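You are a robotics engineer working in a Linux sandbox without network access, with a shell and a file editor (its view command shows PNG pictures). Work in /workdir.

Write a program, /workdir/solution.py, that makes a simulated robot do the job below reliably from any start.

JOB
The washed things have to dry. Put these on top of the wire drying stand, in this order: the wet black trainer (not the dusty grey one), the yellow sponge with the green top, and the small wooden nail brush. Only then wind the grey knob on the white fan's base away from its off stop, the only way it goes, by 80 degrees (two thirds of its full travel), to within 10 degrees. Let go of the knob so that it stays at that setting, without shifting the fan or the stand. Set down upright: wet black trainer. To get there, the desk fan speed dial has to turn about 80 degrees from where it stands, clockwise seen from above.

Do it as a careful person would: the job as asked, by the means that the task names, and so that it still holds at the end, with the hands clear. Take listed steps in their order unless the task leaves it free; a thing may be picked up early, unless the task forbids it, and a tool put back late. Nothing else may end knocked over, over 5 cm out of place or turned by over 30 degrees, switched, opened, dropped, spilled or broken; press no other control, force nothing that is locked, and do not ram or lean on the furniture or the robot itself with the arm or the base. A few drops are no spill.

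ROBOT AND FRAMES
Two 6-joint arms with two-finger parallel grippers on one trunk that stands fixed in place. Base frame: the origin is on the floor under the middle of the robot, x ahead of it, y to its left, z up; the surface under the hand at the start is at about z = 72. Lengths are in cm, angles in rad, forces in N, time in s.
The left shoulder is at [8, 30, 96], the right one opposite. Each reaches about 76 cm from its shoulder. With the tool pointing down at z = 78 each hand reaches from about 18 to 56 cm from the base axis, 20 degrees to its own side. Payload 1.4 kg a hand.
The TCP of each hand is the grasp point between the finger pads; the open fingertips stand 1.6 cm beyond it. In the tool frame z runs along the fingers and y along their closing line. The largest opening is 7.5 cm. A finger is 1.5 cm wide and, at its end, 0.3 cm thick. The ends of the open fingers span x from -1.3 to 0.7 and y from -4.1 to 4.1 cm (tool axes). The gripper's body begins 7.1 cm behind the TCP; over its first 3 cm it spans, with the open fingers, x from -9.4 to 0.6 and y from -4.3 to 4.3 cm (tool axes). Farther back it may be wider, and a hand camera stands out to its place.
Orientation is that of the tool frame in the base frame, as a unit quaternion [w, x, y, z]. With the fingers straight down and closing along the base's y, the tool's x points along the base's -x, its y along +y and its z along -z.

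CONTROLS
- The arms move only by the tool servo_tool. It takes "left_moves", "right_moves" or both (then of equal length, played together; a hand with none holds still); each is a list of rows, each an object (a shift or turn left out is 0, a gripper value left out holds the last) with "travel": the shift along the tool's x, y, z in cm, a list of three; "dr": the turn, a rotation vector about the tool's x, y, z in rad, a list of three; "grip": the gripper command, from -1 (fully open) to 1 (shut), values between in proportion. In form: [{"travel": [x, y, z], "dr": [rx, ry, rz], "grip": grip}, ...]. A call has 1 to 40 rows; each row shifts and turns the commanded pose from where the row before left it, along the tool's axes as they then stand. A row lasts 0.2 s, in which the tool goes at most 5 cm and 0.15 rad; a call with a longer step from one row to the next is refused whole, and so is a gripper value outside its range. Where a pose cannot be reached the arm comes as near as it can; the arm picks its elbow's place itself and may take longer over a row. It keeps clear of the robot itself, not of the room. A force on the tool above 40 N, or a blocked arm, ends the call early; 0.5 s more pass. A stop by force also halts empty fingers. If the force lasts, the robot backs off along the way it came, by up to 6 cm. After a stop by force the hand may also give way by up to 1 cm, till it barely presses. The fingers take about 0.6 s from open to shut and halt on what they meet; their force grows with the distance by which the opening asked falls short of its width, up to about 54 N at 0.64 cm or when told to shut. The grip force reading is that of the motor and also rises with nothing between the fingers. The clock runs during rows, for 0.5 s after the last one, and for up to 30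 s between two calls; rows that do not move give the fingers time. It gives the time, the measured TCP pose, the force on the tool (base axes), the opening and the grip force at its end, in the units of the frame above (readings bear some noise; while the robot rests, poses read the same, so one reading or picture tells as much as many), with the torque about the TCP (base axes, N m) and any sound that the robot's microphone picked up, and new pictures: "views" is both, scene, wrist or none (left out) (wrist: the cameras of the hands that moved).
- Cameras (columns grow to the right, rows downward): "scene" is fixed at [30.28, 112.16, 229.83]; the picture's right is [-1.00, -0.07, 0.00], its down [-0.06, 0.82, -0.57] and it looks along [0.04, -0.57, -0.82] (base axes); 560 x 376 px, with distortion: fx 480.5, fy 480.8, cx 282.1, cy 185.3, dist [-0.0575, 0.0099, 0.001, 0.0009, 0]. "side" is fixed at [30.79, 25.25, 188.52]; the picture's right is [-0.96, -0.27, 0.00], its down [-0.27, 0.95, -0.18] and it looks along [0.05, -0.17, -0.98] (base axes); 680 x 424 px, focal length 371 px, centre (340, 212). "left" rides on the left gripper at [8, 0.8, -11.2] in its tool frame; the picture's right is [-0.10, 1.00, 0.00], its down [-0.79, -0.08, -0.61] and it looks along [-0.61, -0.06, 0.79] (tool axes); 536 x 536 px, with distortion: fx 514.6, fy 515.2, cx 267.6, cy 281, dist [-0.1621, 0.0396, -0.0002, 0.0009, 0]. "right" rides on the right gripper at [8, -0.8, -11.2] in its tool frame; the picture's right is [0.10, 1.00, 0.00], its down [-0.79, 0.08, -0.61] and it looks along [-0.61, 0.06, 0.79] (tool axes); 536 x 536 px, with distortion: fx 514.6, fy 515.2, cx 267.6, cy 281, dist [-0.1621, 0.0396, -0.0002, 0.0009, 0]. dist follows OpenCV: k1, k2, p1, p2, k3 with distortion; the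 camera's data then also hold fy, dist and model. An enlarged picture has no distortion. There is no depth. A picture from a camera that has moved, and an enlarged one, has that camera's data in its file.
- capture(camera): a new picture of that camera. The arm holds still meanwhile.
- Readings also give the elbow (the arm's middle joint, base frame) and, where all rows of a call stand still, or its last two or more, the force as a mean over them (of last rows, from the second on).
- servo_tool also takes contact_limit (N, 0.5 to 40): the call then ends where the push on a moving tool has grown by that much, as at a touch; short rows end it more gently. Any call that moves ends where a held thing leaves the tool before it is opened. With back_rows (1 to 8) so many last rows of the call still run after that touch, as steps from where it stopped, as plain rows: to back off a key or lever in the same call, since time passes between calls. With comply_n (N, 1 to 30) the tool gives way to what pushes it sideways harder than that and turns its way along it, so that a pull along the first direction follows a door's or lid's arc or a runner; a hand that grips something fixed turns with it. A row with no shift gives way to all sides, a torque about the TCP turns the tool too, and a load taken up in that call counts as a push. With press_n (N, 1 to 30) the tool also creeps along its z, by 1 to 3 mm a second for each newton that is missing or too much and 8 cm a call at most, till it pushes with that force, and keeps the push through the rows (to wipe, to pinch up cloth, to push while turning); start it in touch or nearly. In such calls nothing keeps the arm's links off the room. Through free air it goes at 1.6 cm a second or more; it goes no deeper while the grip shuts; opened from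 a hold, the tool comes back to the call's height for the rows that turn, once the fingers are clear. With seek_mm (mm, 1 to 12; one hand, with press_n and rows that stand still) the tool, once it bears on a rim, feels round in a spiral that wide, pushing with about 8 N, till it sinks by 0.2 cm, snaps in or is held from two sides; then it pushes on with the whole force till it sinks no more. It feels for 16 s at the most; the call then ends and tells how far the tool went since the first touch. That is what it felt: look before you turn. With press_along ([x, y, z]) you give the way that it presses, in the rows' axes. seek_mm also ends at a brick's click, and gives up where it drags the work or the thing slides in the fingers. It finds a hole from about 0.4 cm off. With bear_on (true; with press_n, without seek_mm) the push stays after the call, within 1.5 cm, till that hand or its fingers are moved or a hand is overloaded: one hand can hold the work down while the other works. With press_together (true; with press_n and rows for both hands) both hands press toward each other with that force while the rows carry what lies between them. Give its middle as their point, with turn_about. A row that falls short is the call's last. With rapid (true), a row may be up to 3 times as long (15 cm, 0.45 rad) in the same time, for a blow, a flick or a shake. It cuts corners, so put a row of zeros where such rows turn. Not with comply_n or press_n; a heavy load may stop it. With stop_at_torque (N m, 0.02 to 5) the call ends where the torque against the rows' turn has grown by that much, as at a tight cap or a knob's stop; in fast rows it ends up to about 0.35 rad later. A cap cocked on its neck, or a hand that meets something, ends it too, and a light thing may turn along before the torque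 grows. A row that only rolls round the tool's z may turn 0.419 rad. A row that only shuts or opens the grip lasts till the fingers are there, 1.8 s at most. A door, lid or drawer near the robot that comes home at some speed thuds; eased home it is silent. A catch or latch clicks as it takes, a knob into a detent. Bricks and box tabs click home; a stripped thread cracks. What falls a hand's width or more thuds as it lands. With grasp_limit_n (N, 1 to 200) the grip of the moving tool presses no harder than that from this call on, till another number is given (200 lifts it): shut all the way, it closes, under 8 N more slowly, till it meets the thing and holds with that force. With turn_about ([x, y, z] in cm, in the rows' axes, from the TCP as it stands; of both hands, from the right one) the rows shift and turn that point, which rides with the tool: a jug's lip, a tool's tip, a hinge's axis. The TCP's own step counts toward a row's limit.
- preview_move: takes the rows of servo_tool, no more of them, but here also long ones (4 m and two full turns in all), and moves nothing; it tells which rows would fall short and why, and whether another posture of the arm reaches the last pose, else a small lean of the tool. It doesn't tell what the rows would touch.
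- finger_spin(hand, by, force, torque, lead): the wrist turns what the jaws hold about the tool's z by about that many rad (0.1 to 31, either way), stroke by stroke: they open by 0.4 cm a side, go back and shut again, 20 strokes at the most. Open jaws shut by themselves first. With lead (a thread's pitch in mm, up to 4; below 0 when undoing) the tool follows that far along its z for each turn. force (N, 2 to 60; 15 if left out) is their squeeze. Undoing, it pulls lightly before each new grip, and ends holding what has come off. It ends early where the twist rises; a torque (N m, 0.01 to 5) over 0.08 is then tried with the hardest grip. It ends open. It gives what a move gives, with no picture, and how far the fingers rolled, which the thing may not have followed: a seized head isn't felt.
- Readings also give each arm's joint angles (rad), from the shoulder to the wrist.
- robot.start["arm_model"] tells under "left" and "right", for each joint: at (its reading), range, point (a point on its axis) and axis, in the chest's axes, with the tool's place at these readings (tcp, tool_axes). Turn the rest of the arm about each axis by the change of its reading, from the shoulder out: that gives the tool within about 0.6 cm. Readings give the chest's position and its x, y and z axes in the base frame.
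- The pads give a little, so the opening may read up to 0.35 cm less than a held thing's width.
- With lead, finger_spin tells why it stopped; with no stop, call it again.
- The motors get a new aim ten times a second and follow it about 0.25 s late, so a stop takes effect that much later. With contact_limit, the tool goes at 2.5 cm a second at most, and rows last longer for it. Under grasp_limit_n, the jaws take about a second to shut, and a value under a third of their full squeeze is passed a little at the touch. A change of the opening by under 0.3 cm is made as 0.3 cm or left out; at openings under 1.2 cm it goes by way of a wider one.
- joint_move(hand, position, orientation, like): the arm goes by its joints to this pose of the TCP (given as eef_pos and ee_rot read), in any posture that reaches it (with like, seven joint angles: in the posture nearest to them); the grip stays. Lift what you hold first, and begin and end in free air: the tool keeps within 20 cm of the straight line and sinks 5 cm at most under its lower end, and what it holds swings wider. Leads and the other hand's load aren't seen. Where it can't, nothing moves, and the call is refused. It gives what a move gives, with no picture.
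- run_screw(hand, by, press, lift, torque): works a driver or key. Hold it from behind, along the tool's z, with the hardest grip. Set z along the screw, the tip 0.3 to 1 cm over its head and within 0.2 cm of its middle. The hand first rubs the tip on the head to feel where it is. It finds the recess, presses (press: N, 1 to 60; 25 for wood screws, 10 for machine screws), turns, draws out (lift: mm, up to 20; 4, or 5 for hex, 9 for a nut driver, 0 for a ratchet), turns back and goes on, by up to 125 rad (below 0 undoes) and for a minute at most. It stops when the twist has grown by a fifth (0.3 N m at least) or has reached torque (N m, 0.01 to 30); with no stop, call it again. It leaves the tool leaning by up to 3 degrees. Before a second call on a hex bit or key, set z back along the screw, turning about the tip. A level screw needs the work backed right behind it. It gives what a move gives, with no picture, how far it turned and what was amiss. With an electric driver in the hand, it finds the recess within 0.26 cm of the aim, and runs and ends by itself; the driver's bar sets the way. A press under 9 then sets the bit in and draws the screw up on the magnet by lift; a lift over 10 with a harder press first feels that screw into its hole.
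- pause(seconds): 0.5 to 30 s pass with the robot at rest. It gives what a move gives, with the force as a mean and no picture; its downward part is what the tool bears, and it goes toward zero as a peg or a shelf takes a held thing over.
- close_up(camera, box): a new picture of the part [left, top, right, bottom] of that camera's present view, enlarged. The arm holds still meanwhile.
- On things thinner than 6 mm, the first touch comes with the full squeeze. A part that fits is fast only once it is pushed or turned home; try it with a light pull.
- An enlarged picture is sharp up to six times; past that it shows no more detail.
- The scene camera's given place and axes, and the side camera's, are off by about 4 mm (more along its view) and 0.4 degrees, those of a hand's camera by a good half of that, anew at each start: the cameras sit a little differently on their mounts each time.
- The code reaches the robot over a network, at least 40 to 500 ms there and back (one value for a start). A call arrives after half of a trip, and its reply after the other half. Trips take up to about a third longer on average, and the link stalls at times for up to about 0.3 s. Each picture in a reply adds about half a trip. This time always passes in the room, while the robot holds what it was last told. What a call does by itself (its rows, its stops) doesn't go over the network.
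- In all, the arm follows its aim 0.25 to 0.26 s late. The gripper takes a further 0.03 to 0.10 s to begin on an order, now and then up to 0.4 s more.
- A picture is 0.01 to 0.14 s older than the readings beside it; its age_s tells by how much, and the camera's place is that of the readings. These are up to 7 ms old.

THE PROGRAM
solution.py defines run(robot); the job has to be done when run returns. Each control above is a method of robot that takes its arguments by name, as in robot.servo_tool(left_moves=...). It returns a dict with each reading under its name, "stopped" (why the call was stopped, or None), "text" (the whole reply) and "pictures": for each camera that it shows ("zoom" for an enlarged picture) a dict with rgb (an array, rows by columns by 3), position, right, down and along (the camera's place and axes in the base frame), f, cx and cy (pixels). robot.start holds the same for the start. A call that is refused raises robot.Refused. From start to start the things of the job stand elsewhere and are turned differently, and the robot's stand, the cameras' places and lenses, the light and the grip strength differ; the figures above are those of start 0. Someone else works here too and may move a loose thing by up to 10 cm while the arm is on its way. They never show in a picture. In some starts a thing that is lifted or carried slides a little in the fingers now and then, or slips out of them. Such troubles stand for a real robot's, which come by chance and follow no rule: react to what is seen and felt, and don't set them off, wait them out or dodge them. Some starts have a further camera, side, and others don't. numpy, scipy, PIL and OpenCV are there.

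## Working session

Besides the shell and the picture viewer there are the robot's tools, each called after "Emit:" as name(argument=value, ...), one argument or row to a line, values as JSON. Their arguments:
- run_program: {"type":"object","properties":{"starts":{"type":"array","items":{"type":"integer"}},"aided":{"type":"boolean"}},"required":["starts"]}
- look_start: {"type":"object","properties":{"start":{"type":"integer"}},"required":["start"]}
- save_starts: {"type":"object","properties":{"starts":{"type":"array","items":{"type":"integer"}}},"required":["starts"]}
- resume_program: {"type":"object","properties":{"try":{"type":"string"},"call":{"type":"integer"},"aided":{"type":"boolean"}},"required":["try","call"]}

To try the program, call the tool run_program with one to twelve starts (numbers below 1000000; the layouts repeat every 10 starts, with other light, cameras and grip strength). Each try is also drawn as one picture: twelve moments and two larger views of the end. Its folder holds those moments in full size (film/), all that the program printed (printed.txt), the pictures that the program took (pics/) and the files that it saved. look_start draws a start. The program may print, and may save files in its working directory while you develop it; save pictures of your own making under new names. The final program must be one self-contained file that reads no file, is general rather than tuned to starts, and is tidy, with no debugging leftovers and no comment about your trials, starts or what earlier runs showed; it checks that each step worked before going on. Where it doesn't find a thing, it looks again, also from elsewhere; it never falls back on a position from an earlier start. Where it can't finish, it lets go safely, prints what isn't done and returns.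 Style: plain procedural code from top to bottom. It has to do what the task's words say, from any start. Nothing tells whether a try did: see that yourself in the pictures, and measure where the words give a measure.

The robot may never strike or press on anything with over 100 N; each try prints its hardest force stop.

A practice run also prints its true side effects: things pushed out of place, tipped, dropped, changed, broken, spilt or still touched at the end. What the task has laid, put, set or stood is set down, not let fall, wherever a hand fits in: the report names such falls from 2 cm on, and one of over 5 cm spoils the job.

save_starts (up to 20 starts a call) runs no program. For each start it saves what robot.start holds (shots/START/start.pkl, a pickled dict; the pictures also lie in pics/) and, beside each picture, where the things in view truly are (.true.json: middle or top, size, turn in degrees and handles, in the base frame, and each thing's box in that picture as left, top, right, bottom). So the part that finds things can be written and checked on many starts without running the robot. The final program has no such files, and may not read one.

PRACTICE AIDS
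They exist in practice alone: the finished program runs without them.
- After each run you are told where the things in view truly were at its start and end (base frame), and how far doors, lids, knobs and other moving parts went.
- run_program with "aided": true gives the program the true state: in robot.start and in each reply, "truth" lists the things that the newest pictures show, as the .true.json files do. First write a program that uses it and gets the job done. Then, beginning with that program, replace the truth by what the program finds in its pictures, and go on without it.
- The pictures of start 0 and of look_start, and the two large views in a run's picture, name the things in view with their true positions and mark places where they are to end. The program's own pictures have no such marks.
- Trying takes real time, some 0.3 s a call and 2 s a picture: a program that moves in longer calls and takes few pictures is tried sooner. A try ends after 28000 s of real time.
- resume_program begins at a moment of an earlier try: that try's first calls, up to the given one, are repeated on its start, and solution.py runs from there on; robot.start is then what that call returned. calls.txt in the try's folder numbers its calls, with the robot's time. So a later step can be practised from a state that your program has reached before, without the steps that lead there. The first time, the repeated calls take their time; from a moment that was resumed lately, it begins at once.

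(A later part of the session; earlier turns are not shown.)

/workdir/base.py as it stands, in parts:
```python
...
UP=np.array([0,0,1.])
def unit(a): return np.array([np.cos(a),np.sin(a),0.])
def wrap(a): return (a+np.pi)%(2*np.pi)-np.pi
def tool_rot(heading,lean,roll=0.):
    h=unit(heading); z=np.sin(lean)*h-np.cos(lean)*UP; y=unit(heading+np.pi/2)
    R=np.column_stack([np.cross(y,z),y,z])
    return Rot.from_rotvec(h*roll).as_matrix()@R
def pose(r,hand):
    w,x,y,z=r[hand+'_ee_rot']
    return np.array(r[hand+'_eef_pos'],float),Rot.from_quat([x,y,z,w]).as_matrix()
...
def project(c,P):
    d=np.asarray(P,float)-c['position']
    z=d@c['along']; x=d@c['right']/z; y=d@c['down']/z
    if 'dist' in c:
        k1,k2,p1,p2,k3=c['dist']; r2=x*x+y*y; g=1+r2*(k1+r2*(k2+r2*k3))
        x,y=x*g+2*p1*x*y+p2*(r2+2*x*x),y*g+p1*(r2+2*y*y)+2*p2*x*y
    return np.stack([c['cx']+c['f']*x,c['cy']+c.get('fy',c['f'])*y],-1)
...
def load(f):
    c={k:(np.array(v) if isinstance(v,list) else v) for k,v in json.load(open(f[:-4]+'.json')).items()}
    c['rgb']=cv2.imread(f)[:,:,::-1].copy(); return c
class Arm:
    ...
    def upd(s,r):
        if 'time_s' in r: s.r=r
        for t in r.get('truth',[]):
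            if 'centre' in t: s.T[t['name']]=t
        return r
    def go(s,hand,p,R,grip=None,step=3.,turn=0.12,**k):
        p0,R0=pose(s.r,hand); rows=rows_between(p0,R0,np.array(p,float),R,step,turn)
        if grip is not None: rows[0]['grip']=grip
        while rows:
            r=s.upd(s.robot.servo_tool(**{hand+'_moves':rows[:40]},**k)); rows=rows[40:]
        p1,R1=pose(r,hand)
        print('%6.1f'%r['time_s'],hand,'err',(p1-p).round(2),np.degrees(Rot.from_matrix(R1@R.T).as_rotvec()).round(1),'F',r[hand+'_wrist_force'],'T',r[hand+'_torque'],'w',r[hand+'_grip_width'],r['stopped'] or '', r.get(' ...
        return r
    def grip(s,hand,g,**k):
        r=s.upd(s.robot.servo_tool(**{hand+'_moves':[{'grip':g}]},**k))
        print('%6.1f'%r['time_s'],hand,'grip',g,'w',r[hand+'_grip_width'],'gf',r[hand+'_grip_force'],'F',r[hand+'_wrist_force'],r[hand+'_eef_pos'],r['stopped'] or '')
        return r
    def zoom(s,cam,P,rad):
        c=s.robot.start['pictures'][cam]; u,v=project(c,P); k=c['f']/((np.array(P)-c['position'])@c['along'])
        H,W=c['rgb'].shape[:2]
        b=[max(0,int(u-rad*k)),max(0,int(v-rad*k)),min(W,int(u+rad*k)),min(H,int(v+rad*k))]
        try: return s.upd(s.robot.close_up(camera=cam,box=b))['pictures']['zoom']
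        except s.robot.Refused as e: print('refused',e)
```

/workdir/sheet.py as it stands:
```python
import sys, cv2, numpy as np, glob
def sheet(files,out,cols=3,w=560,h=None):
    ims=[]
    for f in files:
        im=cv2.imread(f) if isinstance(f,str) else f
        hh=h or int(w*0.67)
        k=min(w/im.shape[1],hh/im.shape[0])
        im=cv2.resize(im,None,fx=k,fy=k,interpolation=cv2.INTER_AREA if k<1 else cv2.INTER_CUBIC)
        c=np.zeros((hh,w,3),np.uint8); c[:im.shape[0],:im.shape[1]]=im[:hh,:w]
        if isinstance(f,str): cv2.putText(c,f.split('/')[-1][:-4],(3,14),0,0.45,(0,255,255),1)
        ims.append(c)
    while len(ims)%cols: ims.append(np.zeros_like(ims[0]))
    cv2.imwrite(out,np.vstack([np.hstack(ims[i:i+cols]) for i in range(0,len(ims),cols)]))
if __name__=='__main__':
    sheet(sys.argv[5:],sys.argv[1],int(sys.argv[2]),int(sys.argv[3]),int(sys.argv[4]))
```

View /workdir/v/a.png

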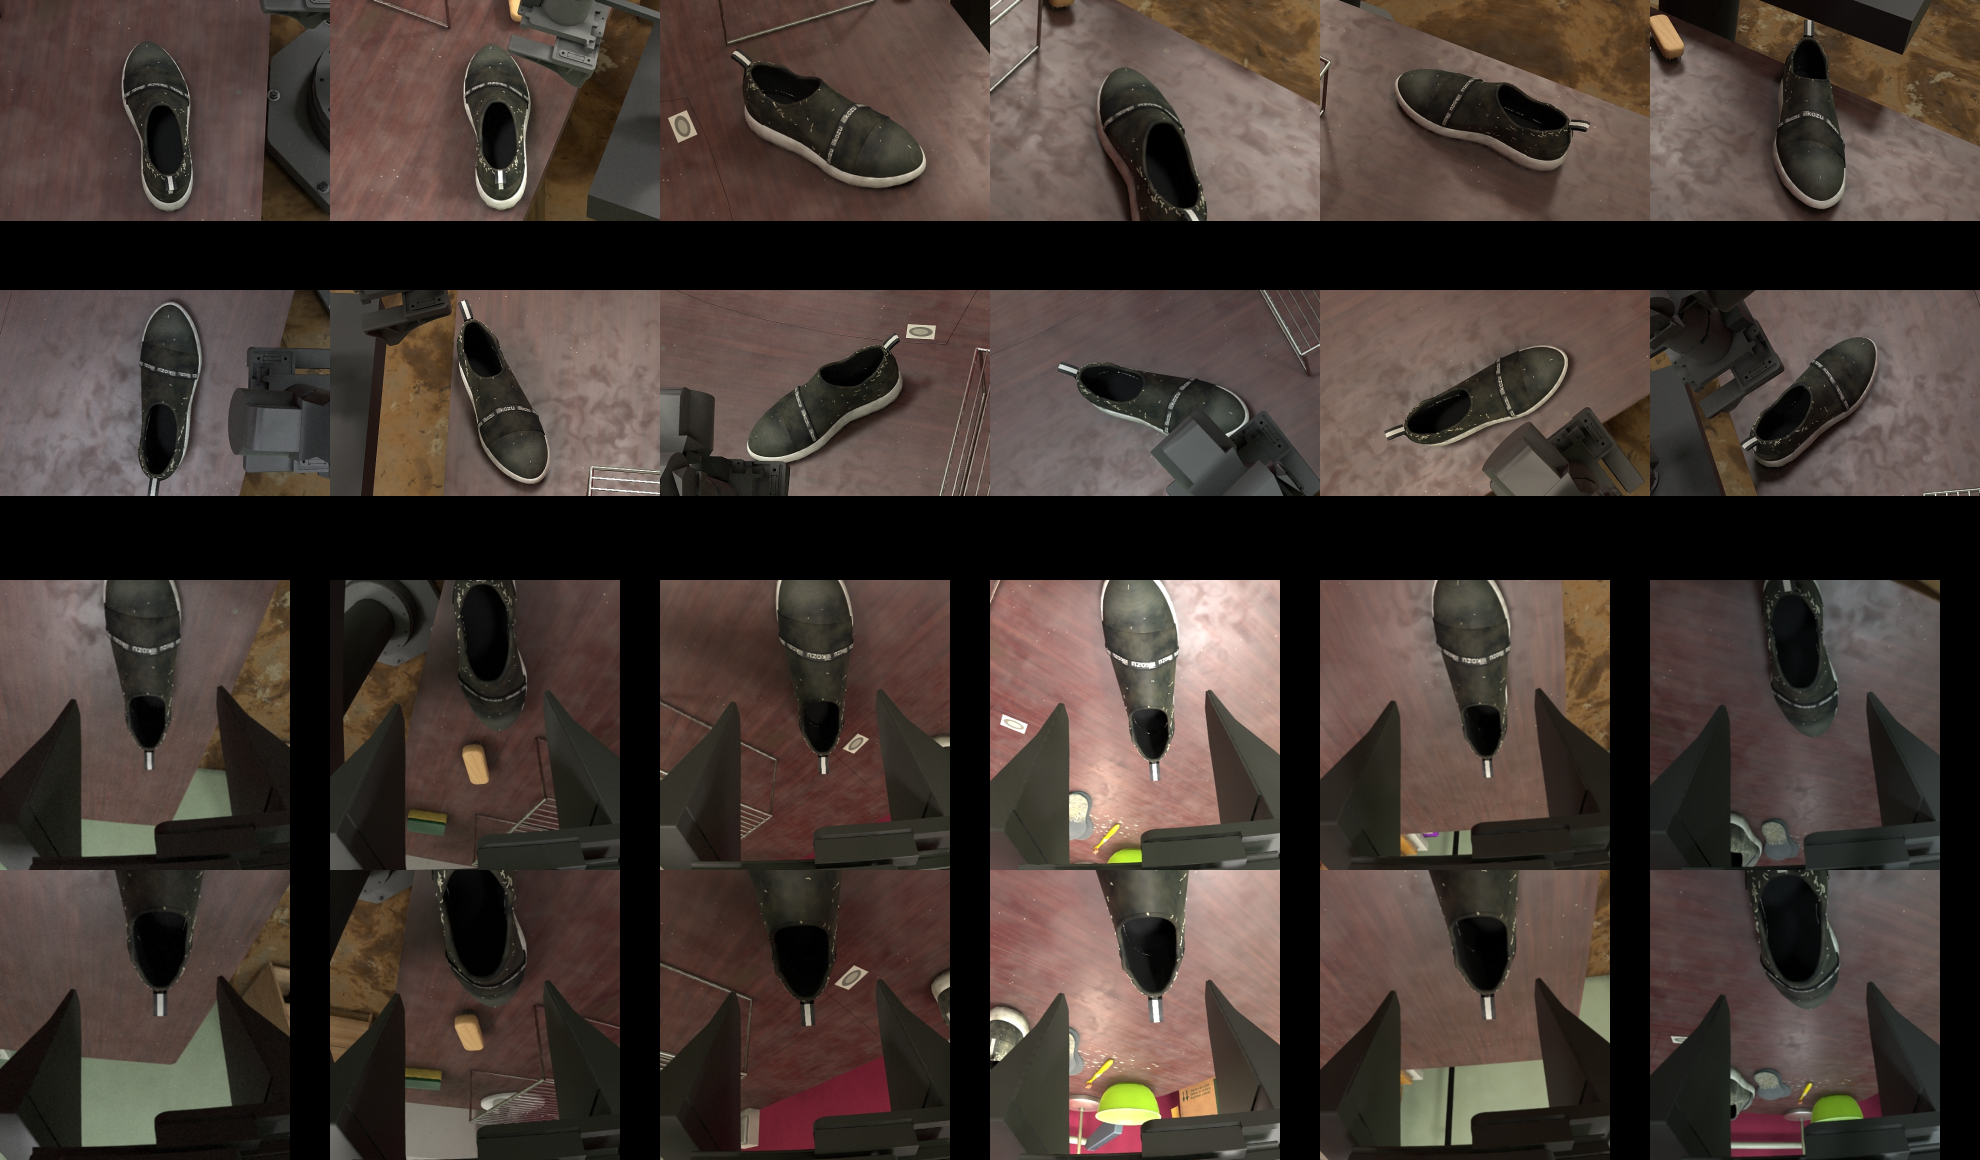

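```bash
cd /workdir; python3 - <<'E'
from base import *
from sheet import sheet
import glob
D=[pickle.load(open(f,'rb')) for f in sorted(glob.glob('runs/007_*/data.pkl'))]
ims=[]
for tag in ('park_scene','w_brush_hi','w_sponge_hi','w_knob_zoom'):
    for d in D[2:8]:
        ims+=[e['pic']['rgb'][:,:,::-1] for e in d if e['tag']==tag]
sheet(ims,'v/a.png',6,330,290)
def col(c,P,r=2):
    u,v=project(c,P).astype(int); H,W=c['rgb'].shape[:2]
    if not(r<=u<W-r and r<=v<H-r): return None
    return np.median(c['rgb'][v-r:v+r+1,u-r:u+r+1].reshape(-1,3),0)
S={}
for i in range(40):
    s=pickle.load(open(f'shots/{i}/start.pkl','rb'))
    for cam in ('scene','side'):
        T={t['name']:t for t in json.load(open(f'shots/{i}/pics/000_{cam}.true.json'))['things'] if 'centre' in t}
        c=s['pictures'][cam]
        g=np.array([[x,y,72] for x in range(30,80,4) for y in range(-40,60,4)]); cs=[col(c,p,1) for p in g]; tb=np.median([x for x in cs if x is not None],0)
        S.setdefault('table',[]).append([np.log(tb[0]/tb[1]),np.log(tb[2]/tb[1]),np.log(tb[1])])
        for n,off in (('wet trainer',None),('sponge',[0,0,1.6]),('nail brush',[0,0,1.7]),('desk fan speed dial',[0,0,0.3]),('desk fan',[0,7,-18.5])):
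            if n not in T: continue
            p=np.array(T[n]['centre'])+(off if off is not None else 7*unit(np.radians(T[n]['yaw']))-1*UP)
            x=col(c,p,1)
            if x is None: continue
            x=x+1
            S.setdefault(n,[]).append([np.log(x[0]/x[1])-np.log(tb[0]/tb[1]),np.log(x[2]/x[1])-np.log(tb[2]/tb[1]),np.log(x[1]/tb[1])])
for n,v in S.items(): print(n,len(v),np.percentile(v,[3,15,50,85,97],axis=0).T.round(2).tolist())
E
```

```text
table 80 [[0.11, 0.14, 0.2, 0.26, 0.3], [-0.17, -0.13, -0.09, -0.05, -0.03], [3.99, 4.13, 4.25, 4.48, 4.57]]
wet trainer 80 [[-0.29, -0.26, -0.19, -0.13, -0.07], [-0.11, -0.09, -0.04, 0.03, 0.07], [-0.72, -0.52, -0.35, -0.09, 1.21]]
sponge 80 [[-0.85, -0.83, -0.75, -0.5, -0.33], [-0.46, -0.43, -0.38, -0.26, -0.15], [-0.24, -0.12, 0.09, 0.27, 0.42]]
nail brush 80 [[-0.06, -0.03, 0.02, 0.05, 0.08], [-0.36, -0.33, -0.29, -0.23, -0.1], [0.49, 0.63, 0.78, 0.92, 0.99]]
desk fan speed dial 80 [[-0.27, -0.25, -0.19, -0.13, -0.09], [-0.01, 0.01, 0.04, 0.06, 0.08], [-0.41, -0.23, 0.18, 0.44, 0.6]]
desk fan 80 [[-0.24, -0.21, -0.16, -0.12, -0.09], [-0.01, 0.0, 0.02, 0.04, 0.06], [0.51, 0.61, 0.8, 0.94, 1.0]]
```

View /workdir/v/a.png

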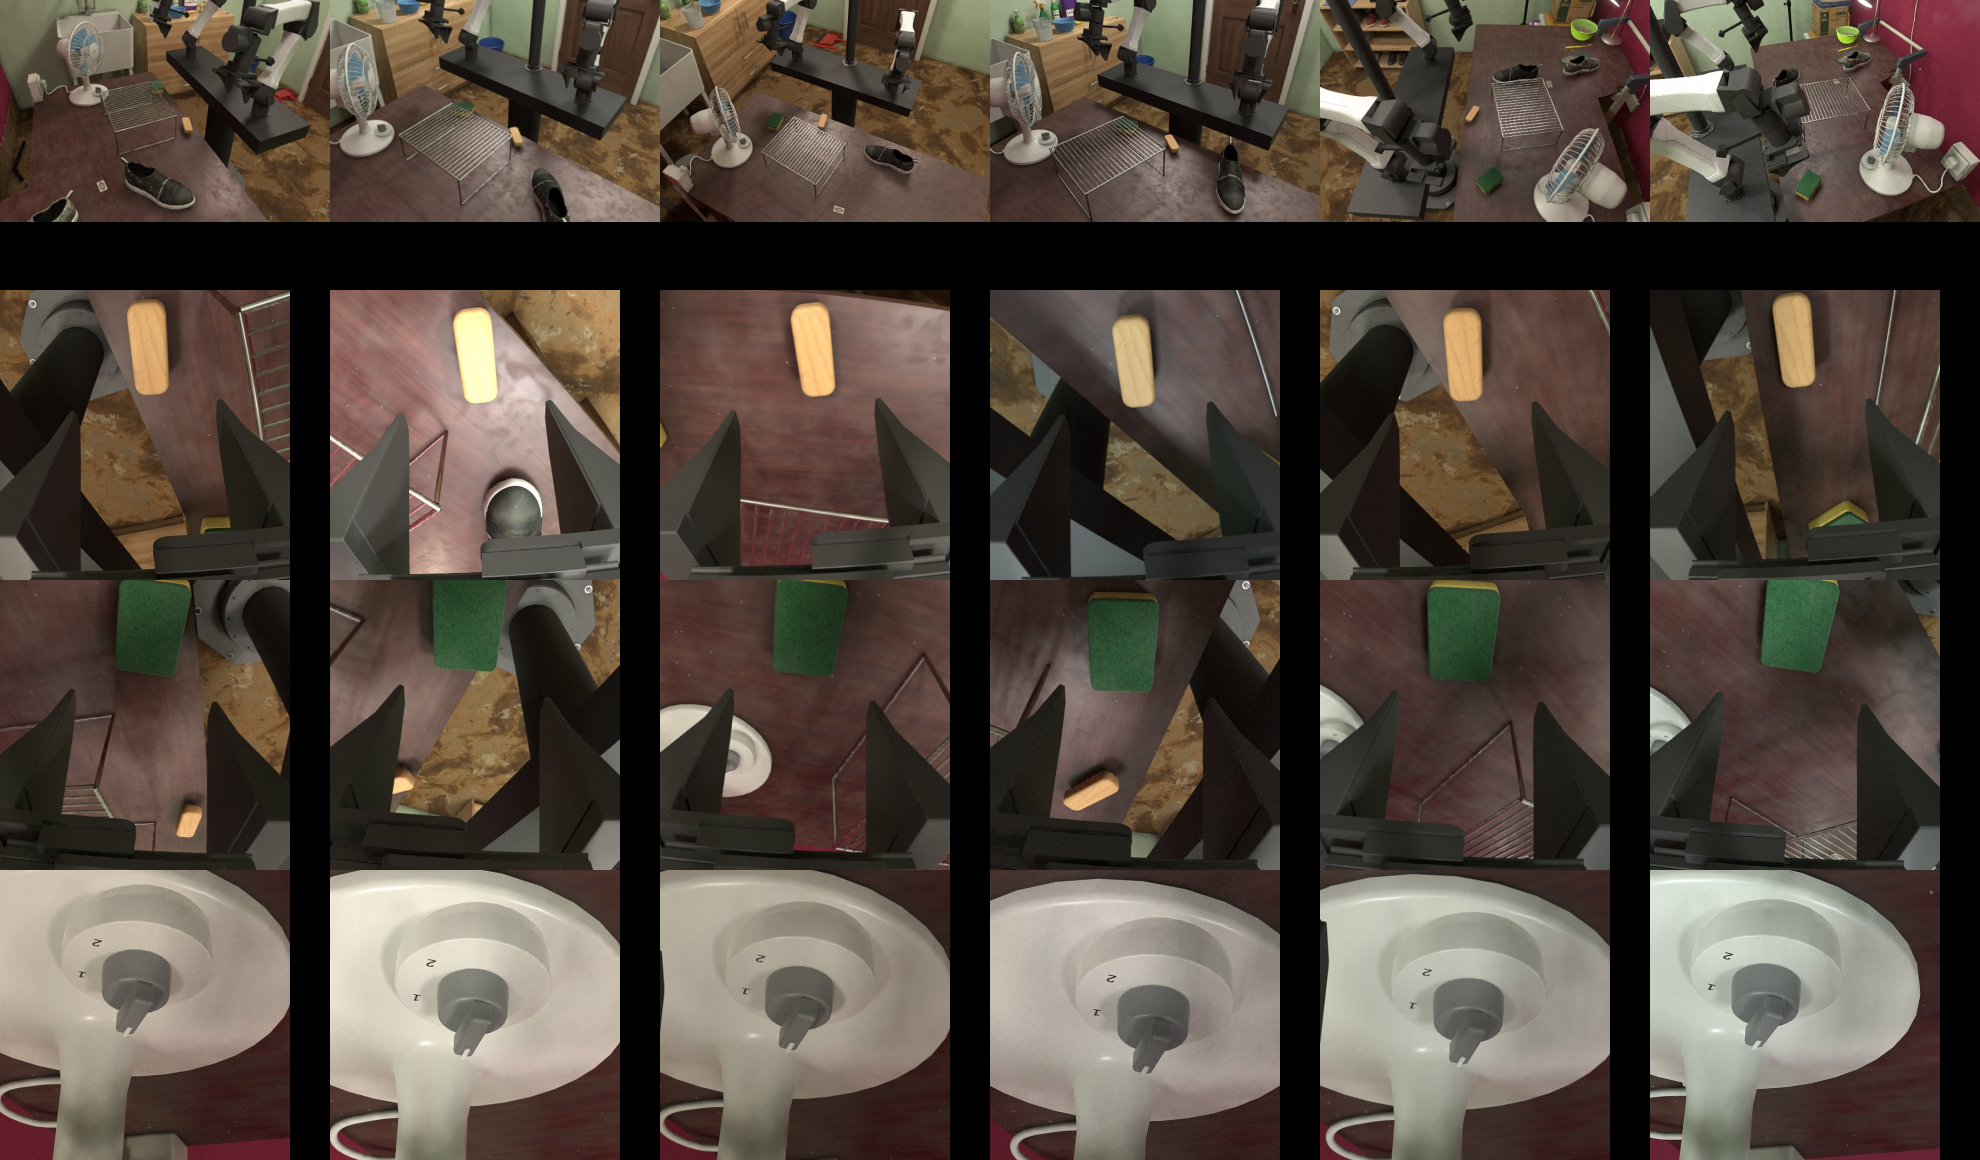

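```bash
cd /workdir; cat > fit_trainer.py <<'E'
from base import *
from sheet import sheet
import glob
D=[e for f in sorted(glob.glob('runs/007_*/data.pkl')) for e in pickle.load(open(f,'rb'))]
V=[]
for e in D:
    if e['tag'] in('scene_wet trainer','side_wet trainer'):
        c=e['pic']; t=e['T']['wet trainer']
        x=np.log(cv2.GaussianBlur(c['rgb'].astype(np.float32),(0,0),1)+6); a=x[...,0]-x[...,1]; b=x[...,2]-x[...,1]; L=x[...,1]
        m=(a>0.08)&(b>-0.25); a=a-np.median(a[m]); L=L-np.median(L[m])
        s=np.maximum(np.clip((-a-0.10)/0.04,-1,1),np.clip((L-0.4)/0.1,-1,1)*(a<-0.03)-(a>=-0.03))
        s=np.maximum(s,np.clip((-L-1.0)/0.2,-1,1))
        V.append(dict(c=c,s=s.astype(np.float32),o=np.array([*t['centre'][:2],72.]),R=Rot.from_euler('z',t['yaw'],degrees=True).as_matrix(),off=np.zeros(2)))
# x, right, left of sole, top height, right, left of top
M=np.array([[-11.3,-1,1,8,-.5,.5],[-10,-2.6,2.6,8,-1.7,1.7],[-7,-3.3,3.3,7,-2.6,2.6],[-3.5,-3.4,3.4,7,-2.6,2.6],[-.5,-3.6,3.6,8,-1.5,1.5],[3,-4.4,4.4,6.5,-2,2],[6,-4.6,4.6,5,-2.5,2.5],[9.5,-3.8,3.8,4.2,-2,2],[12,-2.2,2.2,3.4,-1,1],[13.1,-.6,.6,2.8,-.3,.3]])
def pts(M):
    x,r,l,h,tr,tl=M.T; z0=np.interp(x,[-11,6,13],[0.2,0.2,1.2])
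    return np.stack([np.stack(q,-1) for q in [(x,r,z0),(x,l,z0),(x,r,z0+1.8),(x,l,z0+1.8),(x,tr,h),(x,tl,h)]],1)
def mask(v,M):
    uv=project(v['c'],pts(M)@v['R'].T+v['o'])+v['off']; m=np.zeros(v['s'].shape,np.uint8)
    for i in range(len(M)-1): cv2.fillConvexPoly(m,cv2.convexHull((uv[i:i+2].reshape(-1,2)*16).astype(np.int32)),1,shift=4)
    return m
def sc(v,M): return float((mask(v,M)*v['s']).sum())
for it in range(7):
    for v in V:
        for st in (8,4,2,1):
            best=sc(v,M)
            while True:
                imp=False
                for d in ([st,0],[-st,0],[0,st],[0,-st]):
                    v['off']+=d; s=sc(v,M)
                    if s>best: best=s; imp=True
                    else: v['off']-=d
                if not imp: break
    best=sum(sc(v,M) for v in V)
    for st in (0.3,0.1):
      for i in range(len(M)):
        for j in range(6):
            if j==0 and i not in(0,len(M)-1): continue
            for d in (st,-st):
                M[i,j]+=d; s=sum(sc(v,M) for v in V)
                if s>best: best=s; break
                M[i,j]-=d
print(M.round(1)); print([ (v['off']/v['c']['f']*57).round(2).tolist() for v in V])
ims=[]
for v in V:
    im=v['c']['rgb'][:,:,::-1].copy(); im=cv2.convertScaleAbs(im,alpha=1.6)
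    cv2.drawContours(im,cv2.findContours(mask(v,M),0,1)[0],-1,(0,255,0),1)
    P=pts(M)
    for k in (4,5): cv2.polylines(im,[(project(v['c'],P[:,k]@v['R'].T+v['o'])+v['off']).astype(np.int32)],False,(255,255,0),1)
    ims.append(im)
sheet([ims[i] for i in (0,1,3,4,5,8,10,12,14)],'v/a.png',3,560,376)
pickle.dump((M,V),open('trainer_fit.pkl','wb'))
E
time python3 fit_trainer.py
```

```text
[[-11.4  -0.9   0.5  10.7  -0.3   0.1]
 [-10.   -2.9   3.    8.5  -2.    1.6]
 [ -7.   -3.5   3.5   7.8  -2.7   2.6]
 [ -3.5  -3.4   3.3   8.   -2.4   2. ]
 [ -0.5  -3.6   3.2   8.8  -2.3   2.1]
 [  3.   -4.6   4.4   7.1  -1.7   1.9]
 [  6.   -4.5   4.7   5.5  -2.5   3.1]
 [  9.5  -3.5   4.2   5.2  -1.4   2.5]
 [ 12.   -1.9   3.    3.9  -1.    2.4]
 [ 13.3   0.4   1.2   1.2  -0.3   0.2]]
[[-0.25, 0.25], [-0.11, 0.11], [0.11, 0.25], [0.14, 0.18], [-0.05, -0.58], [-0.1, 0.16], [0.04, 0.55], [0.14, 0.39], [0.27, -0.34], [-0.37, 0.22], [-0.3, 0.25], [-0.77, 0.46], [0.41, 0.0], [0.07, -0.17], [-1.38, 2.42], [0.08, 0.0]]
real	0m14.850s
user	0m13.889s
sys	0m0.281s
```

View /workdir/v/a.png

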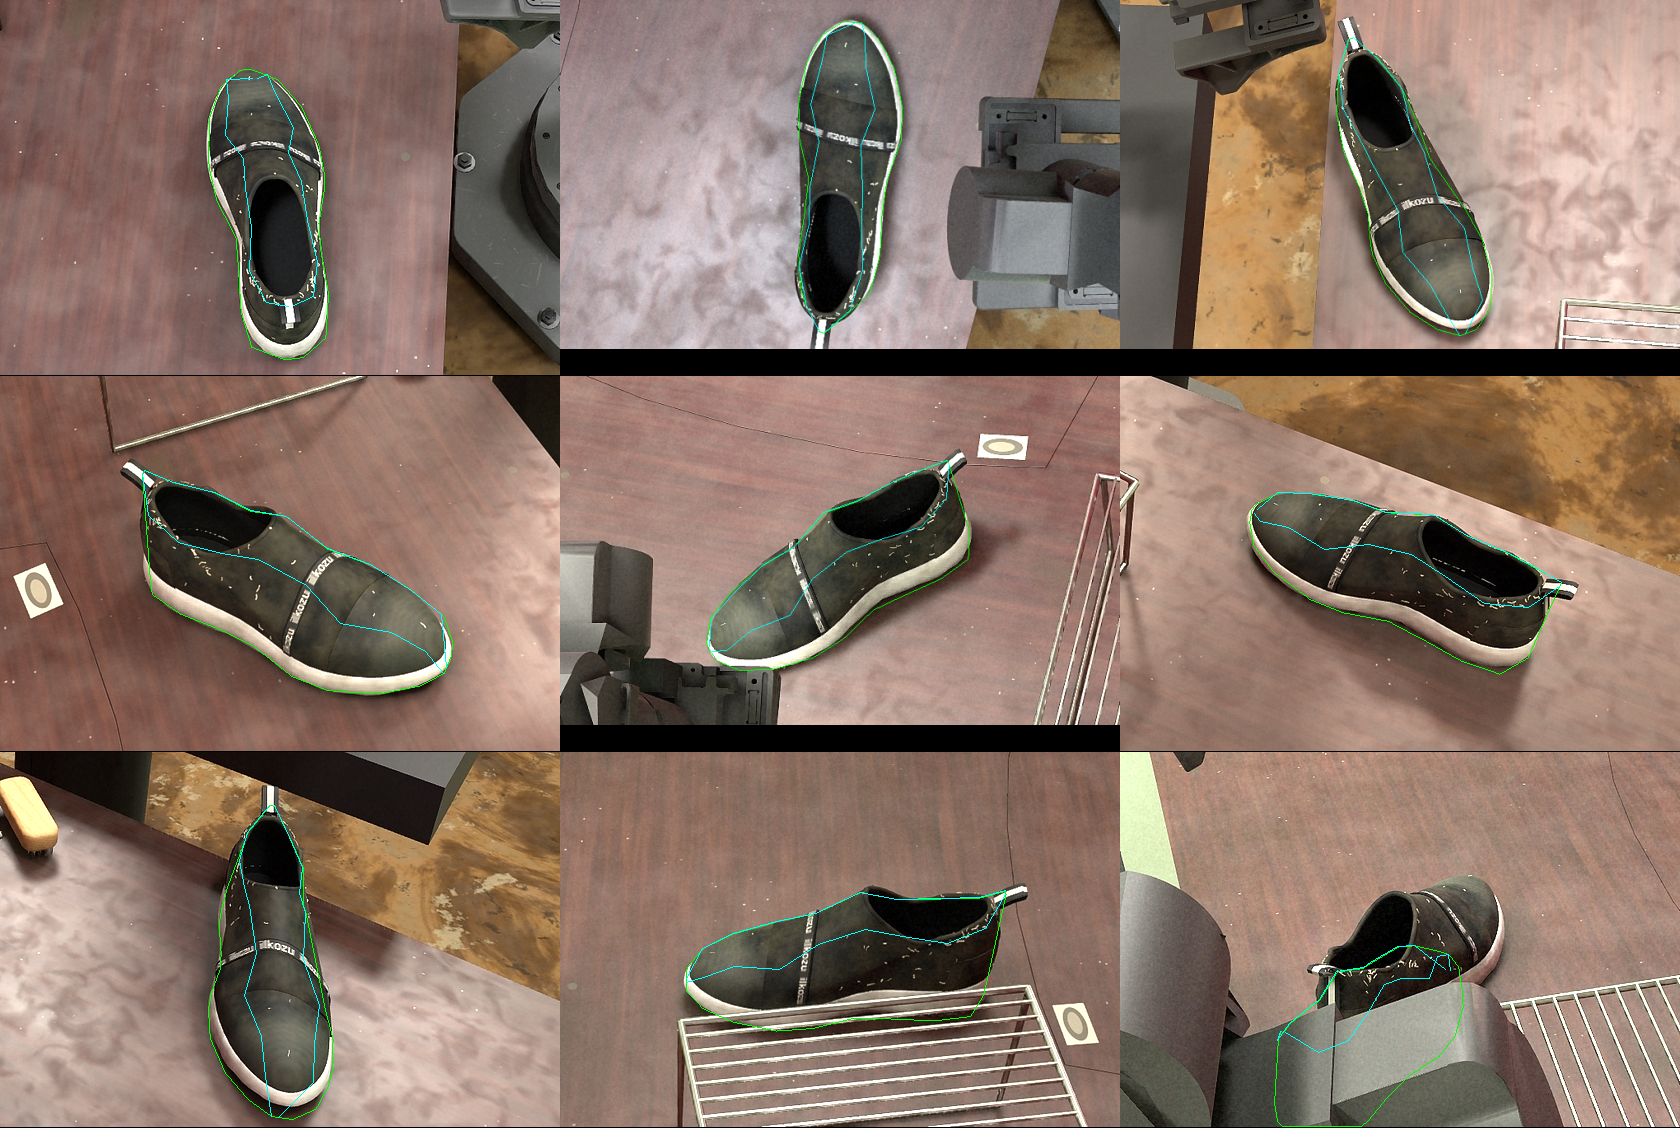

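```bash
cd /workdir; cat > exp.py <<'E'
def run(robot):
    A=Arm(robot); d=np.radians
    import builtins; log=open('log.txt','w'); 
    global print
    print=lambda *a: builtins.print(*a,file=log,flush=True)
    def st(tag):
        r=A.upd(robot.capture(camera='scene')); t=A.T['wet trainer']
        print('    ',tag,t['centre'],t['yaw'],t['tilt'],t['foot_top_z'],t['size'])
    def hd(hand,c,yaw):
        rad=np.arctan2(c[1]-(30 if hand=='left' else -30),c[0]-6)
        return yaw if abs(wrap(yaw-rad))<np.pi/2 else yaw+np.pi
    for off,g in (([-2,-0.2,0.3],-1),([-5.5,-0.1,0.3],-1),([-5.5,2.5,0.3],-0.1)):
        t=A.T['wet trainer']; c=np.array(t['centre']); h=hd('left',c,d(t['yaw']))
        p=c+Rot.from_euler('z',d(t['yaw'])).apply(off); R=tool_rot(h,d(30))
        q=pose(A.r,'left')[0]; q[2]=94; A.go('left',q,pose(A.r,'left')[1])
        A.go('left',p+12*UP,R,grip=g); A.go('left',p+5*UP,R,views='wrist'); A.go('left',p,R,step=1.5,contact_limit=10,views='wrist'); st('down')
        A.grip('left',1,views='wrist'); st('gripped')
        A.go('left',p+14*UP,R,step=2,views='wrist'); st('lifted'); A.zoom('scene',c+14*UP,20)
        A.go('left',p+14*UP+[0,6,0],R); A.go('left',p+14*UP,R);  st('carried')
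        A.go('left',p+2*UP,R,step=2); A.go('left',p-1*UP,R,step=0.5,contact_limit=6); st('set')
        A.grip('left',g); st('open'); A.go('left',p+10*UP,R); st('away')
E
cat base.py exp.py > solution.py
```

```text
(no output)
```

Emit:
run_program(
  starts=[7,11],
  aided=true,
)

```text
start 7: the program ran to its end; ended at 56 s after 60 calls; force stops 0; side effects: none; picture: runs/008_start7/film.png
truly, at the start (base frame, cm): wet trainer middle [43.2, 36.4, 77.5], turned 170.0 degrees; wire drying stand top [58.0, 5.5, 84.8], turned 83.0 degrees; sponge middle [44.2, -23.5, 73.6]; nail brush middle [36.4, 16.0, 73.7], turned 152.0 degrees; desk fan speed dial middle [66.3, -28.2, 76.7], turned to 0.0 degrees (shut 0.0, open 120.0); desk fan vanes middle [68.5, -30.0, 98.5], turned to -0.6 degrees (shut 0.0, open 180.0); wire drying stand middle [58.0, 5.5, 78.4], turned 83.0 degrees; desk fan middle [71.7, -32.6, 91.9], turned -129.0 degrees
truly, at the end (base frame, cm): wet trainer middle [44.1, 39.0, 77.5], turned 170.0 degrees; wire drying stand top [58.0, 5.5, 84.8], turned 83.0 degrees; sponge middle [44.2, -23.5, 73.6]; nail brush middle [36.4, 16.0, 73.7], turned 152.0 degrees; desk fan speed dial middle [66.3, -28.2, 76.7], turned to 0.0 degrees (shut 0.0, open 120.0); desk fan vanes middle [68.5, -30.0, 98.5], turned to -0.6 degrees (shut 0.0, open 180.0); wire drying stand middle [58.0, 5.5, 78.4], turned 83.0 degrees; desk fan middle [71.7, -32.6, 91.9], turned -129.0 degrees
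truly, parts that move: desk fan speed dial turns from 0 (shut) to 120 (open) degrees: 0 at the start, 0 to 0 on the way, 0 at the end; desk fan vanes turns from 0 (shut) to 180 (open) degrees: -0.6 at the start, -0.6 to -0.6 on the way, -0.6 at the end

start 11: the program ran to its end; ended at 90 s after 60 calls; force stops 0; side effects: none; picture: runs/008_start11/film.png
truly, at the start (base frame, cm): wet trainer middle [33.0, 32.4, 77.5], turned -66.0 degrees; wire drying stand top [58.2, 3.7, 84.8], turned -93.0 degrees; sponge middle [34.2, -17.0, 73.6]; nail brush middle [38.3, 10.6, 73.7], turned 118.0 degrees; desk fan speed dial middle [61.3, -28.2, 76.7], turned to 0.0 degrees (shut 0.0, open 120.0); desk fan vanes middle [63.5, -30.0, 98.5], turned to -0.6 degrees (shut 0.0, open 180.0); desk fan middle [66.7, -32.6, 91.9], turned -129.0 degrees; wire drying stand middle [58.2, 3.7, 78.4], turned -93.0 degrees
truly, at the end (base frame, cm): wet trainer middle [41.0, 32.8, 77.5], turned -67.0 degrees; wire drying stand top [58.2, 3.7, 84.8], turned -93.0 degrees; sponge middle [34.2, -17.0, 73.6]; nail brush middle [38.3, 10.6, 73.7], turned 118.0 degrees; desk fan speed dial middle [61.3, -28.2, 76.7], turned to 0.0 degrees (shut 0.0, open 120.0); desk fan vanes middle [63.5, -30.0, 98.5], turned to -0.6 degrees (shut 0.0, open 180.0); desk fan middle [66.7, -32.6, 91.9], turned -129.0 degrees; wire drying stand middle [58.2, 3.7, 78.4], turned -93.0 degrees
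truly, parts that move: desk fan speed dial turns from 0 (shut) to 120 (open) degrees: 0 at the start, 0 to 0 on the way, 0 at the end; desk fan vanes turns from 0 (shut) to 180 (open) degrees: -0.6 at the start, -0.6 to -0.6 on the way, -0.6 at the end
```

```bash
cd /workdir; sed 's/left err//; s/, /,/g' runs/008_start7/log.txt | cut -c1-200; echo; sed 's/left err//; s/, /,/g' runs/008_start11/log.txt | grep -e '^     [a-z]' -e grip -e stop -e '\] *[0-9].*w [0-9.]* [a-z]' | cut -c1-220;  python3 sheet.py v/a.png 6 320 300 $(ls runs/008_start7/pics/*.png | grep -v -e 000_ -e scene | sed -n '2,5p;12,15p') $(ls runs/008_start11/pics/*.png | grep -v -e 000_ -e scene | sed -n '2,5p')
```

```text
   1.0  [-0.18  0.   -0.57] [-0.   0.8  0. ] F [-0.5,-0.1,-1.4] T [0.04,-0.09,0.0] w 7.5  
   2.6  [ 0.19 -0.03  0.28] [0.1 0.1 0.2] F [1.5,-0.5,0.2] T [0.02,0.1,0.14] w 7.5  
   3.8  [0.42 0.07 0.91] [ 0.1 -1.1 -0.2] F [-0.8,-0.3,2.1] T [0.0,0.08,0.05] w 7.5  
   6.8  [-0.02 -0.08  0.  ] [ 0.2 -0.8 -0.3] F [-3.2,0.3,2.3] T [0.03,-0.07,0.0] w 7.5  
     down [43.2,36.4,77.5] 170.0 0 [72.0,83.0] [26.3,9.3,11.0]
   8.5 left grip 1 w 6.84 gf 49.6 F [0.6,0.5,3.5] [45.23,36.32,77.79] 
     gripped [43.2,36.2,77.5] 169.0 0 [72.0,83.0] [26.3,9.3,11.0]
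  10.8  [-0.8  -0.18 -2.16] [-0.9  3.4 -0.2] F [0.3,-0.7,-6.5] T [0.06,-0.14,0.01] w 6.84  
     lifted [42.3,36.0,89.4] 169.0 4 [82.8,96.0] [26.3,9.3,11.0]
  12.3  [ 0.01 -0.07  0.7 ] [ 0.3 -0.9  0.7] F [-4.7,-2.7,-4.2] T [0.1,-0.15,0.05] w 6.84  
  13.2  [-0.12  0.06 -0.65] [-0.4  1.4 -0.7] F [0.8,0.7,-4.4] T [-0.03,-0.12,-0.01] w 6.84  
     carried [42.9,36.3,90.8] 169.0 2 [84.7,96.9] [26.3,9.3,11.0]
  15.1  [0.63 0.3  1.25] [ 0.  -1.3  0.2] F [-3.1,-1.9,-0.6] T [-0.02,-0.04,-0.04] w 6.84  
  17.5  [0.16 0.09 1.05] [ 0.3 -0.3  0.2] F [0.6,0.1,-0.2] T [0.1,-0.01,0.08] w 6.84 stopped in row 9 (left hand): the force on the tool changed by as much as was asked; the commanded pose now lies on
     set [43.3,36.3,77.5] 170.0 0 [72.0,83.0] [26.3,9.3,11.0]
  18.6 left grip -1 w 7.5 gf 0.0 F [0.3,0.3,0.3] [45.36,36.35,77.85] 
     open [43.3,36.3,77.5] 170.0 0 [72.0,83.0] [26.3,9.3,11.0]
  20.0  [-0.19 -0.02 -0.78] [0.1 0.6 0.2] F [-0.5,0.9,-3.0] T [0.06,-0.04,-0.01] w 7.5  
     away [43.3,36.3,77.5] 170.0 0 [72.0,83.0] [26.3,9.3,11.0]
  21.4  [ 0.18  0.07 -0.01] [-0.2  0.1 -0.3] F [4.4,1.0,-0.6] T [0.02,-0.04,0.05] w 7.5  
  22.3  [-0.5   0.09  0.96] [-0.4 -0.2 -0.3] F [-7.7,-0.8,-1.3] T [-0.01,0.12,-0.05] w 7.5  
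  23.5  [0.94 0.12 0.49] [ 0.2 -1.2  0.4] F [-2.2,0.7,2.0] T [-0.02,0.13,-0.09] w 7.5  
  25.4  [0.71 0.29 3.94] [ 0.7 -0.8  0.6] F [2.0,0.8,-1.3] T [0.04,-0.02,0.03] w 7.5 stopped in row 2 (left hand): the force on the tool changed by as much as was asked; the commanded pose now lies on
     down [44.5,42.8,77.5] 166.0 0 [72.0,83.0] [26.3,9.3,11.0]
  26.7 left grip 1 w 0.48 gf 51.3 F [0.4,0.6,0.9] [49.35,35.71,81.98] 
     gripped [43.2,38.5,77.5] 175.0 0 [72.0,83.0] [26.3,9.3,11.0]
  28.4  [-0.83 -0.42 -1.44] [-0.8  1.9 -0.5] F [-0.8,0.1,-6.3] T [-0.08,-0.23,0.05] w 0.44  
     lifted [42.0,37.8,85.2] 171.0 7 [78.5,91.9] [26.3,9.3,11.0]
  29.9  [ 0.15 -0.02  0.89] [ 0.  -1.  -0.2] F [-7.4,-3.9,-4.8] T [0.0,-0.22,0.08] w 0.44  
  31.2  [ 0.02 -0.02 -0.49] [-0.6  1.1 -0.3] F [9.6,2.8,-2.6] T [-0.14,-0.06,0.0] w 0.44  
     carried [42.9,38.2,86.0] 171.0 8 [79.0,93.0] [26.3,9.3,11.0]
  33.1  [1.09 0.19 2.19] [ 0.2 -2.6  0. ] F [-0.8,0.1,3.6] T [0.1,-0.01,0.08] w 0.46  
  34.3  [1.06 0.19 5.23] [ 0.2 -2.7  0.1] F [-2.2,-0.9,-0.4] T [0.11,0.01,0.07] w 0.46 stopped in row 3 (left hand): the force on the tool changed by as much as was asked; the commanded pose now lies 
     set [43.9,38.6,77.5] 171.0 0 [72.0,83.0] [26.3,9.3,11.0]
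  35.6 left grip -1 w 7.5 gf 0.0 F [-0.9,-1.3,0.1] [49.8,35.8,82.16] 
     open [43.9,38.6,77.5] 171.0 0 [72.0,83.0] [26.3,9.3,11.0]
  36.7  [-0.1   0.17 -0.77] [0.2 0.8 0.2] F [0.1,-0.6,-3.1] T [0.02,-0.1,0.04] w 7.5  
     away [43.9,38.6,77.5] 171.0 0 [72.0,83.0] [26.3,9.3,11.0]
  38.0  [-0.06 -0.12 -0.14] [-0.1  0.1 -0. ] F [-0.3,-0.1,-2.2] T [0.03,-0.11,0.05] w 7.5  
  39.0  [0.4  0.1  1.29] [ 0.3 -1.1 -0.5] F [-0.4,0.7,2.8] T [-0.03,0.04,-0.05] w 4.09  
  40.1  [-0.14 -0.14 -0.06] [-0.1  0.1  0.2] F [1.5,-0.1,2.4] T [-0.04,0.12,-0.1] w 4.09  
  42.8  [ 0.09 -0.01 -0.11] [-0.2 -0.2  0.3] F [-0.2,0.3,3.0] T [0.0,0.12,0.01] w 4.09  
     down [43.9,38.6,77.5] 171.0 0 [72.0,83.0] [26.3,9.3,11.0]
  44.1 left grip 1 w 0.92 gf 51.0 F [-0.8,-0.2,2.7] [49.04,35.22,77.68] 
     gripped [43.9,38.3,77.8] 171.0 5 [71.8,83.9] [26.3,9.3,11.0]
  46.5  [-0.6  -0.27 -2.09] [-0.6  2.9 -0.1] F [0.1,0.0,-5.2] T [-0.1,-0.25,-0.01] w 0.92  
     lifted [43.2,38.2,90.0] 171.0 6 [83.3,96.7] [26.3,9.3,11.0]
  47.9  [-0.02 -0.11  0.69] [ 0.1 -0.5  0.1] F [-5.0,-2.9,-5.1] T [-0.05,-0.24,0.07] w 0.92  
  48.9  [-0.18  0.05 -0.66] [-0.4  0.8 -0.5] F [1.6,1.0,-3.2] T [-0.13,-0.06,-0.03] w 0.92  
     carried [43.6,38.5,91.3] 170.0 5 [85.0,97.6] [26.3,9.3,11.0]
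  50.8  [0.77 0.33 1.35] [ 0.3 -1.4 -0. ] F [-4.1,-0.1,0.2] T [-0.13,-0.07,-0.07] w 0.92  
  53.2  [0.21 0.17 1.01] [ 0.1 -0.7  0.4] F [-0.5,0.4,-0.5] T [-0.06,0.08,-0.01] w 0.92 stopped in row 9 (left hand): the force on the tool changed by as much as was asked; the commanded pose now lies
     set [44.0,38.6,77.9] 171.0 6 [71.9,83.9] [26.3,9.3,11.0]
  54.3 left grip -0.1 w 4.14 gf 0.0 F [-0.1,0.0,-0.5] [49.14,35.48,77.8] 
     open [44.1,39.0,77.5] 170.0 0 [72.0,83.0] [26.3,9.3,11.0]
  55.8  [-0.28 -0.07 -0.75] [-0.   0.7 -0. ] F [1.1,1.1,-3.0] T [-0.03,-0.09,-0.01] w 4.14  
     away [44.1,39.0,77.5] 170.0 0 [72.0,83.0] [26.3,9.3,11.0]

     down [33.0,32.4,77.5] -66.0 0 [72.0,83.0] [26.3,9.3,11.0]
  12.1 left grip 1 w 7.24 gf 54.9 F [0.1,-0.2,2.5] [32.18,34.17,77.7] 
     gripped [32.9,32.4,77.5] -66.0 0 [72.0,83.0] [26.3,9.3,11.0]
     lifted [32.1,32.5,90.4] -66.0 3 [84.6,96.1] [26.3,9.3,11.0]
     carried [32.7,32.6,91.5] -65.0 1 [85.9,97.1] [26.3,9.3,11.0]
  26.0  [ 0.1  -0.09  1.04] [-0.2 -0.1  0.3] F [0.3,0.3,0.0] T [0.02,0.1,-0.01] w 7.11 stopped in row 8 (left hand): the force on the tool changed by as much as was asked; the commanded pose now lies on the row's line,as
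     set [33.0,32.0,77.5] -67.0 0 [72.0,83.1] [26.3,9.3,11.0]
  27.8 left grip -1 w 7.5 gf 0.1 F [0.8,0.6,-0.2] [32.11,34.04,77.84] 
     open [33.0,32.0,77.5] -67.0 0 [72.0,83.0] [26.3,9.3,11.0]
     away [32.9,31.9,77.5] -67.0 0 [72.0,83.0] [26.3,9.3,11.0]
     down [41.6,33.6,77.5] -64.0 0 [72.0,83.0] [26.3,9.3,11.0]
  41.5 left grip 1 w 0.0 gf 42.0 F [-1.2,-0.6,1.1] [30.61,36.87,77.75] 
     gripped [41.6,33.6,77.5] -64.0 0 [72.0,83.0] [26.3,9.3,11.0]
     lifted [41.6,33.6,77.5] -64.0 0 [72.0,83.0] [26.3,9.3,11.0]
     carried [41.6,33.6,77.5] -64.0 0 [72.0,83.0] [26.3,9.3,11.0]
     set [41.6,33.6,77.5] -64.0 0 [72.0,83.0] [26.3,9.3,11.0]
  57.0 left grip -1 w 7.5 gf 0.0 F [-0.2,-0.3,2.2] [30.33,36.81,76.74] 
     open [41.6,33.6,77.5] -64.0 0 [72.0,83.0] [26.3,9.3,11.0]
     away [41.6,33.6,77.5] -64.0 0 [72.0,83.0] [26.3,9.3,11.0]
     down [41.6,33.6,77.5] -64.0 0 [72.0,83.0] [26.3,9.3,11.0]
  71.2 left grip 1 w 0.82 gf 54.9 F [-0.3,0.8,1.9] [41.9,39.82,77.89] 
     gripped [41.8,33.7,77.9] -66.0 6 [71.8,84.0] [26.3,9.3,11.0]
     lifted [40.7,33.6,89.9] -66.0 10 [83.4,96.3] [26.3,9.3,11.0]
     carried [41.5,33.7,91.6] -66.0 8 [85.5,97.6] [26.3,9.3,11.0]
  84.7  [ 0.19 -0.48  1.17] [-0.2 -0.5  0.1] F [1.6,1.4,-0.2] T [0.01,-0.1,0.01] w 0.82 stopped in row 8 (left hand): the force on the tool changed by as much as was asked; the commanded pose now lies on the row's line,a
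     set [41.5,33.0,78.0] -66.0 7 [71.8,84.1] [26.3,9.3,11.0]
  86.8 left grip -0.1 w 4.12 gf 0.0 F [0.3,0.7,-0.2] [41.42,39.09,77.92] 
     open [41.0,32.8,77.5] -67.0 0 [72.0,83.0] [26.3,9.3,11.0]
     away [41.0,32.8,77.5] -67.0 0 [72.0,83.0] [26.3,9.3,11.0]
```

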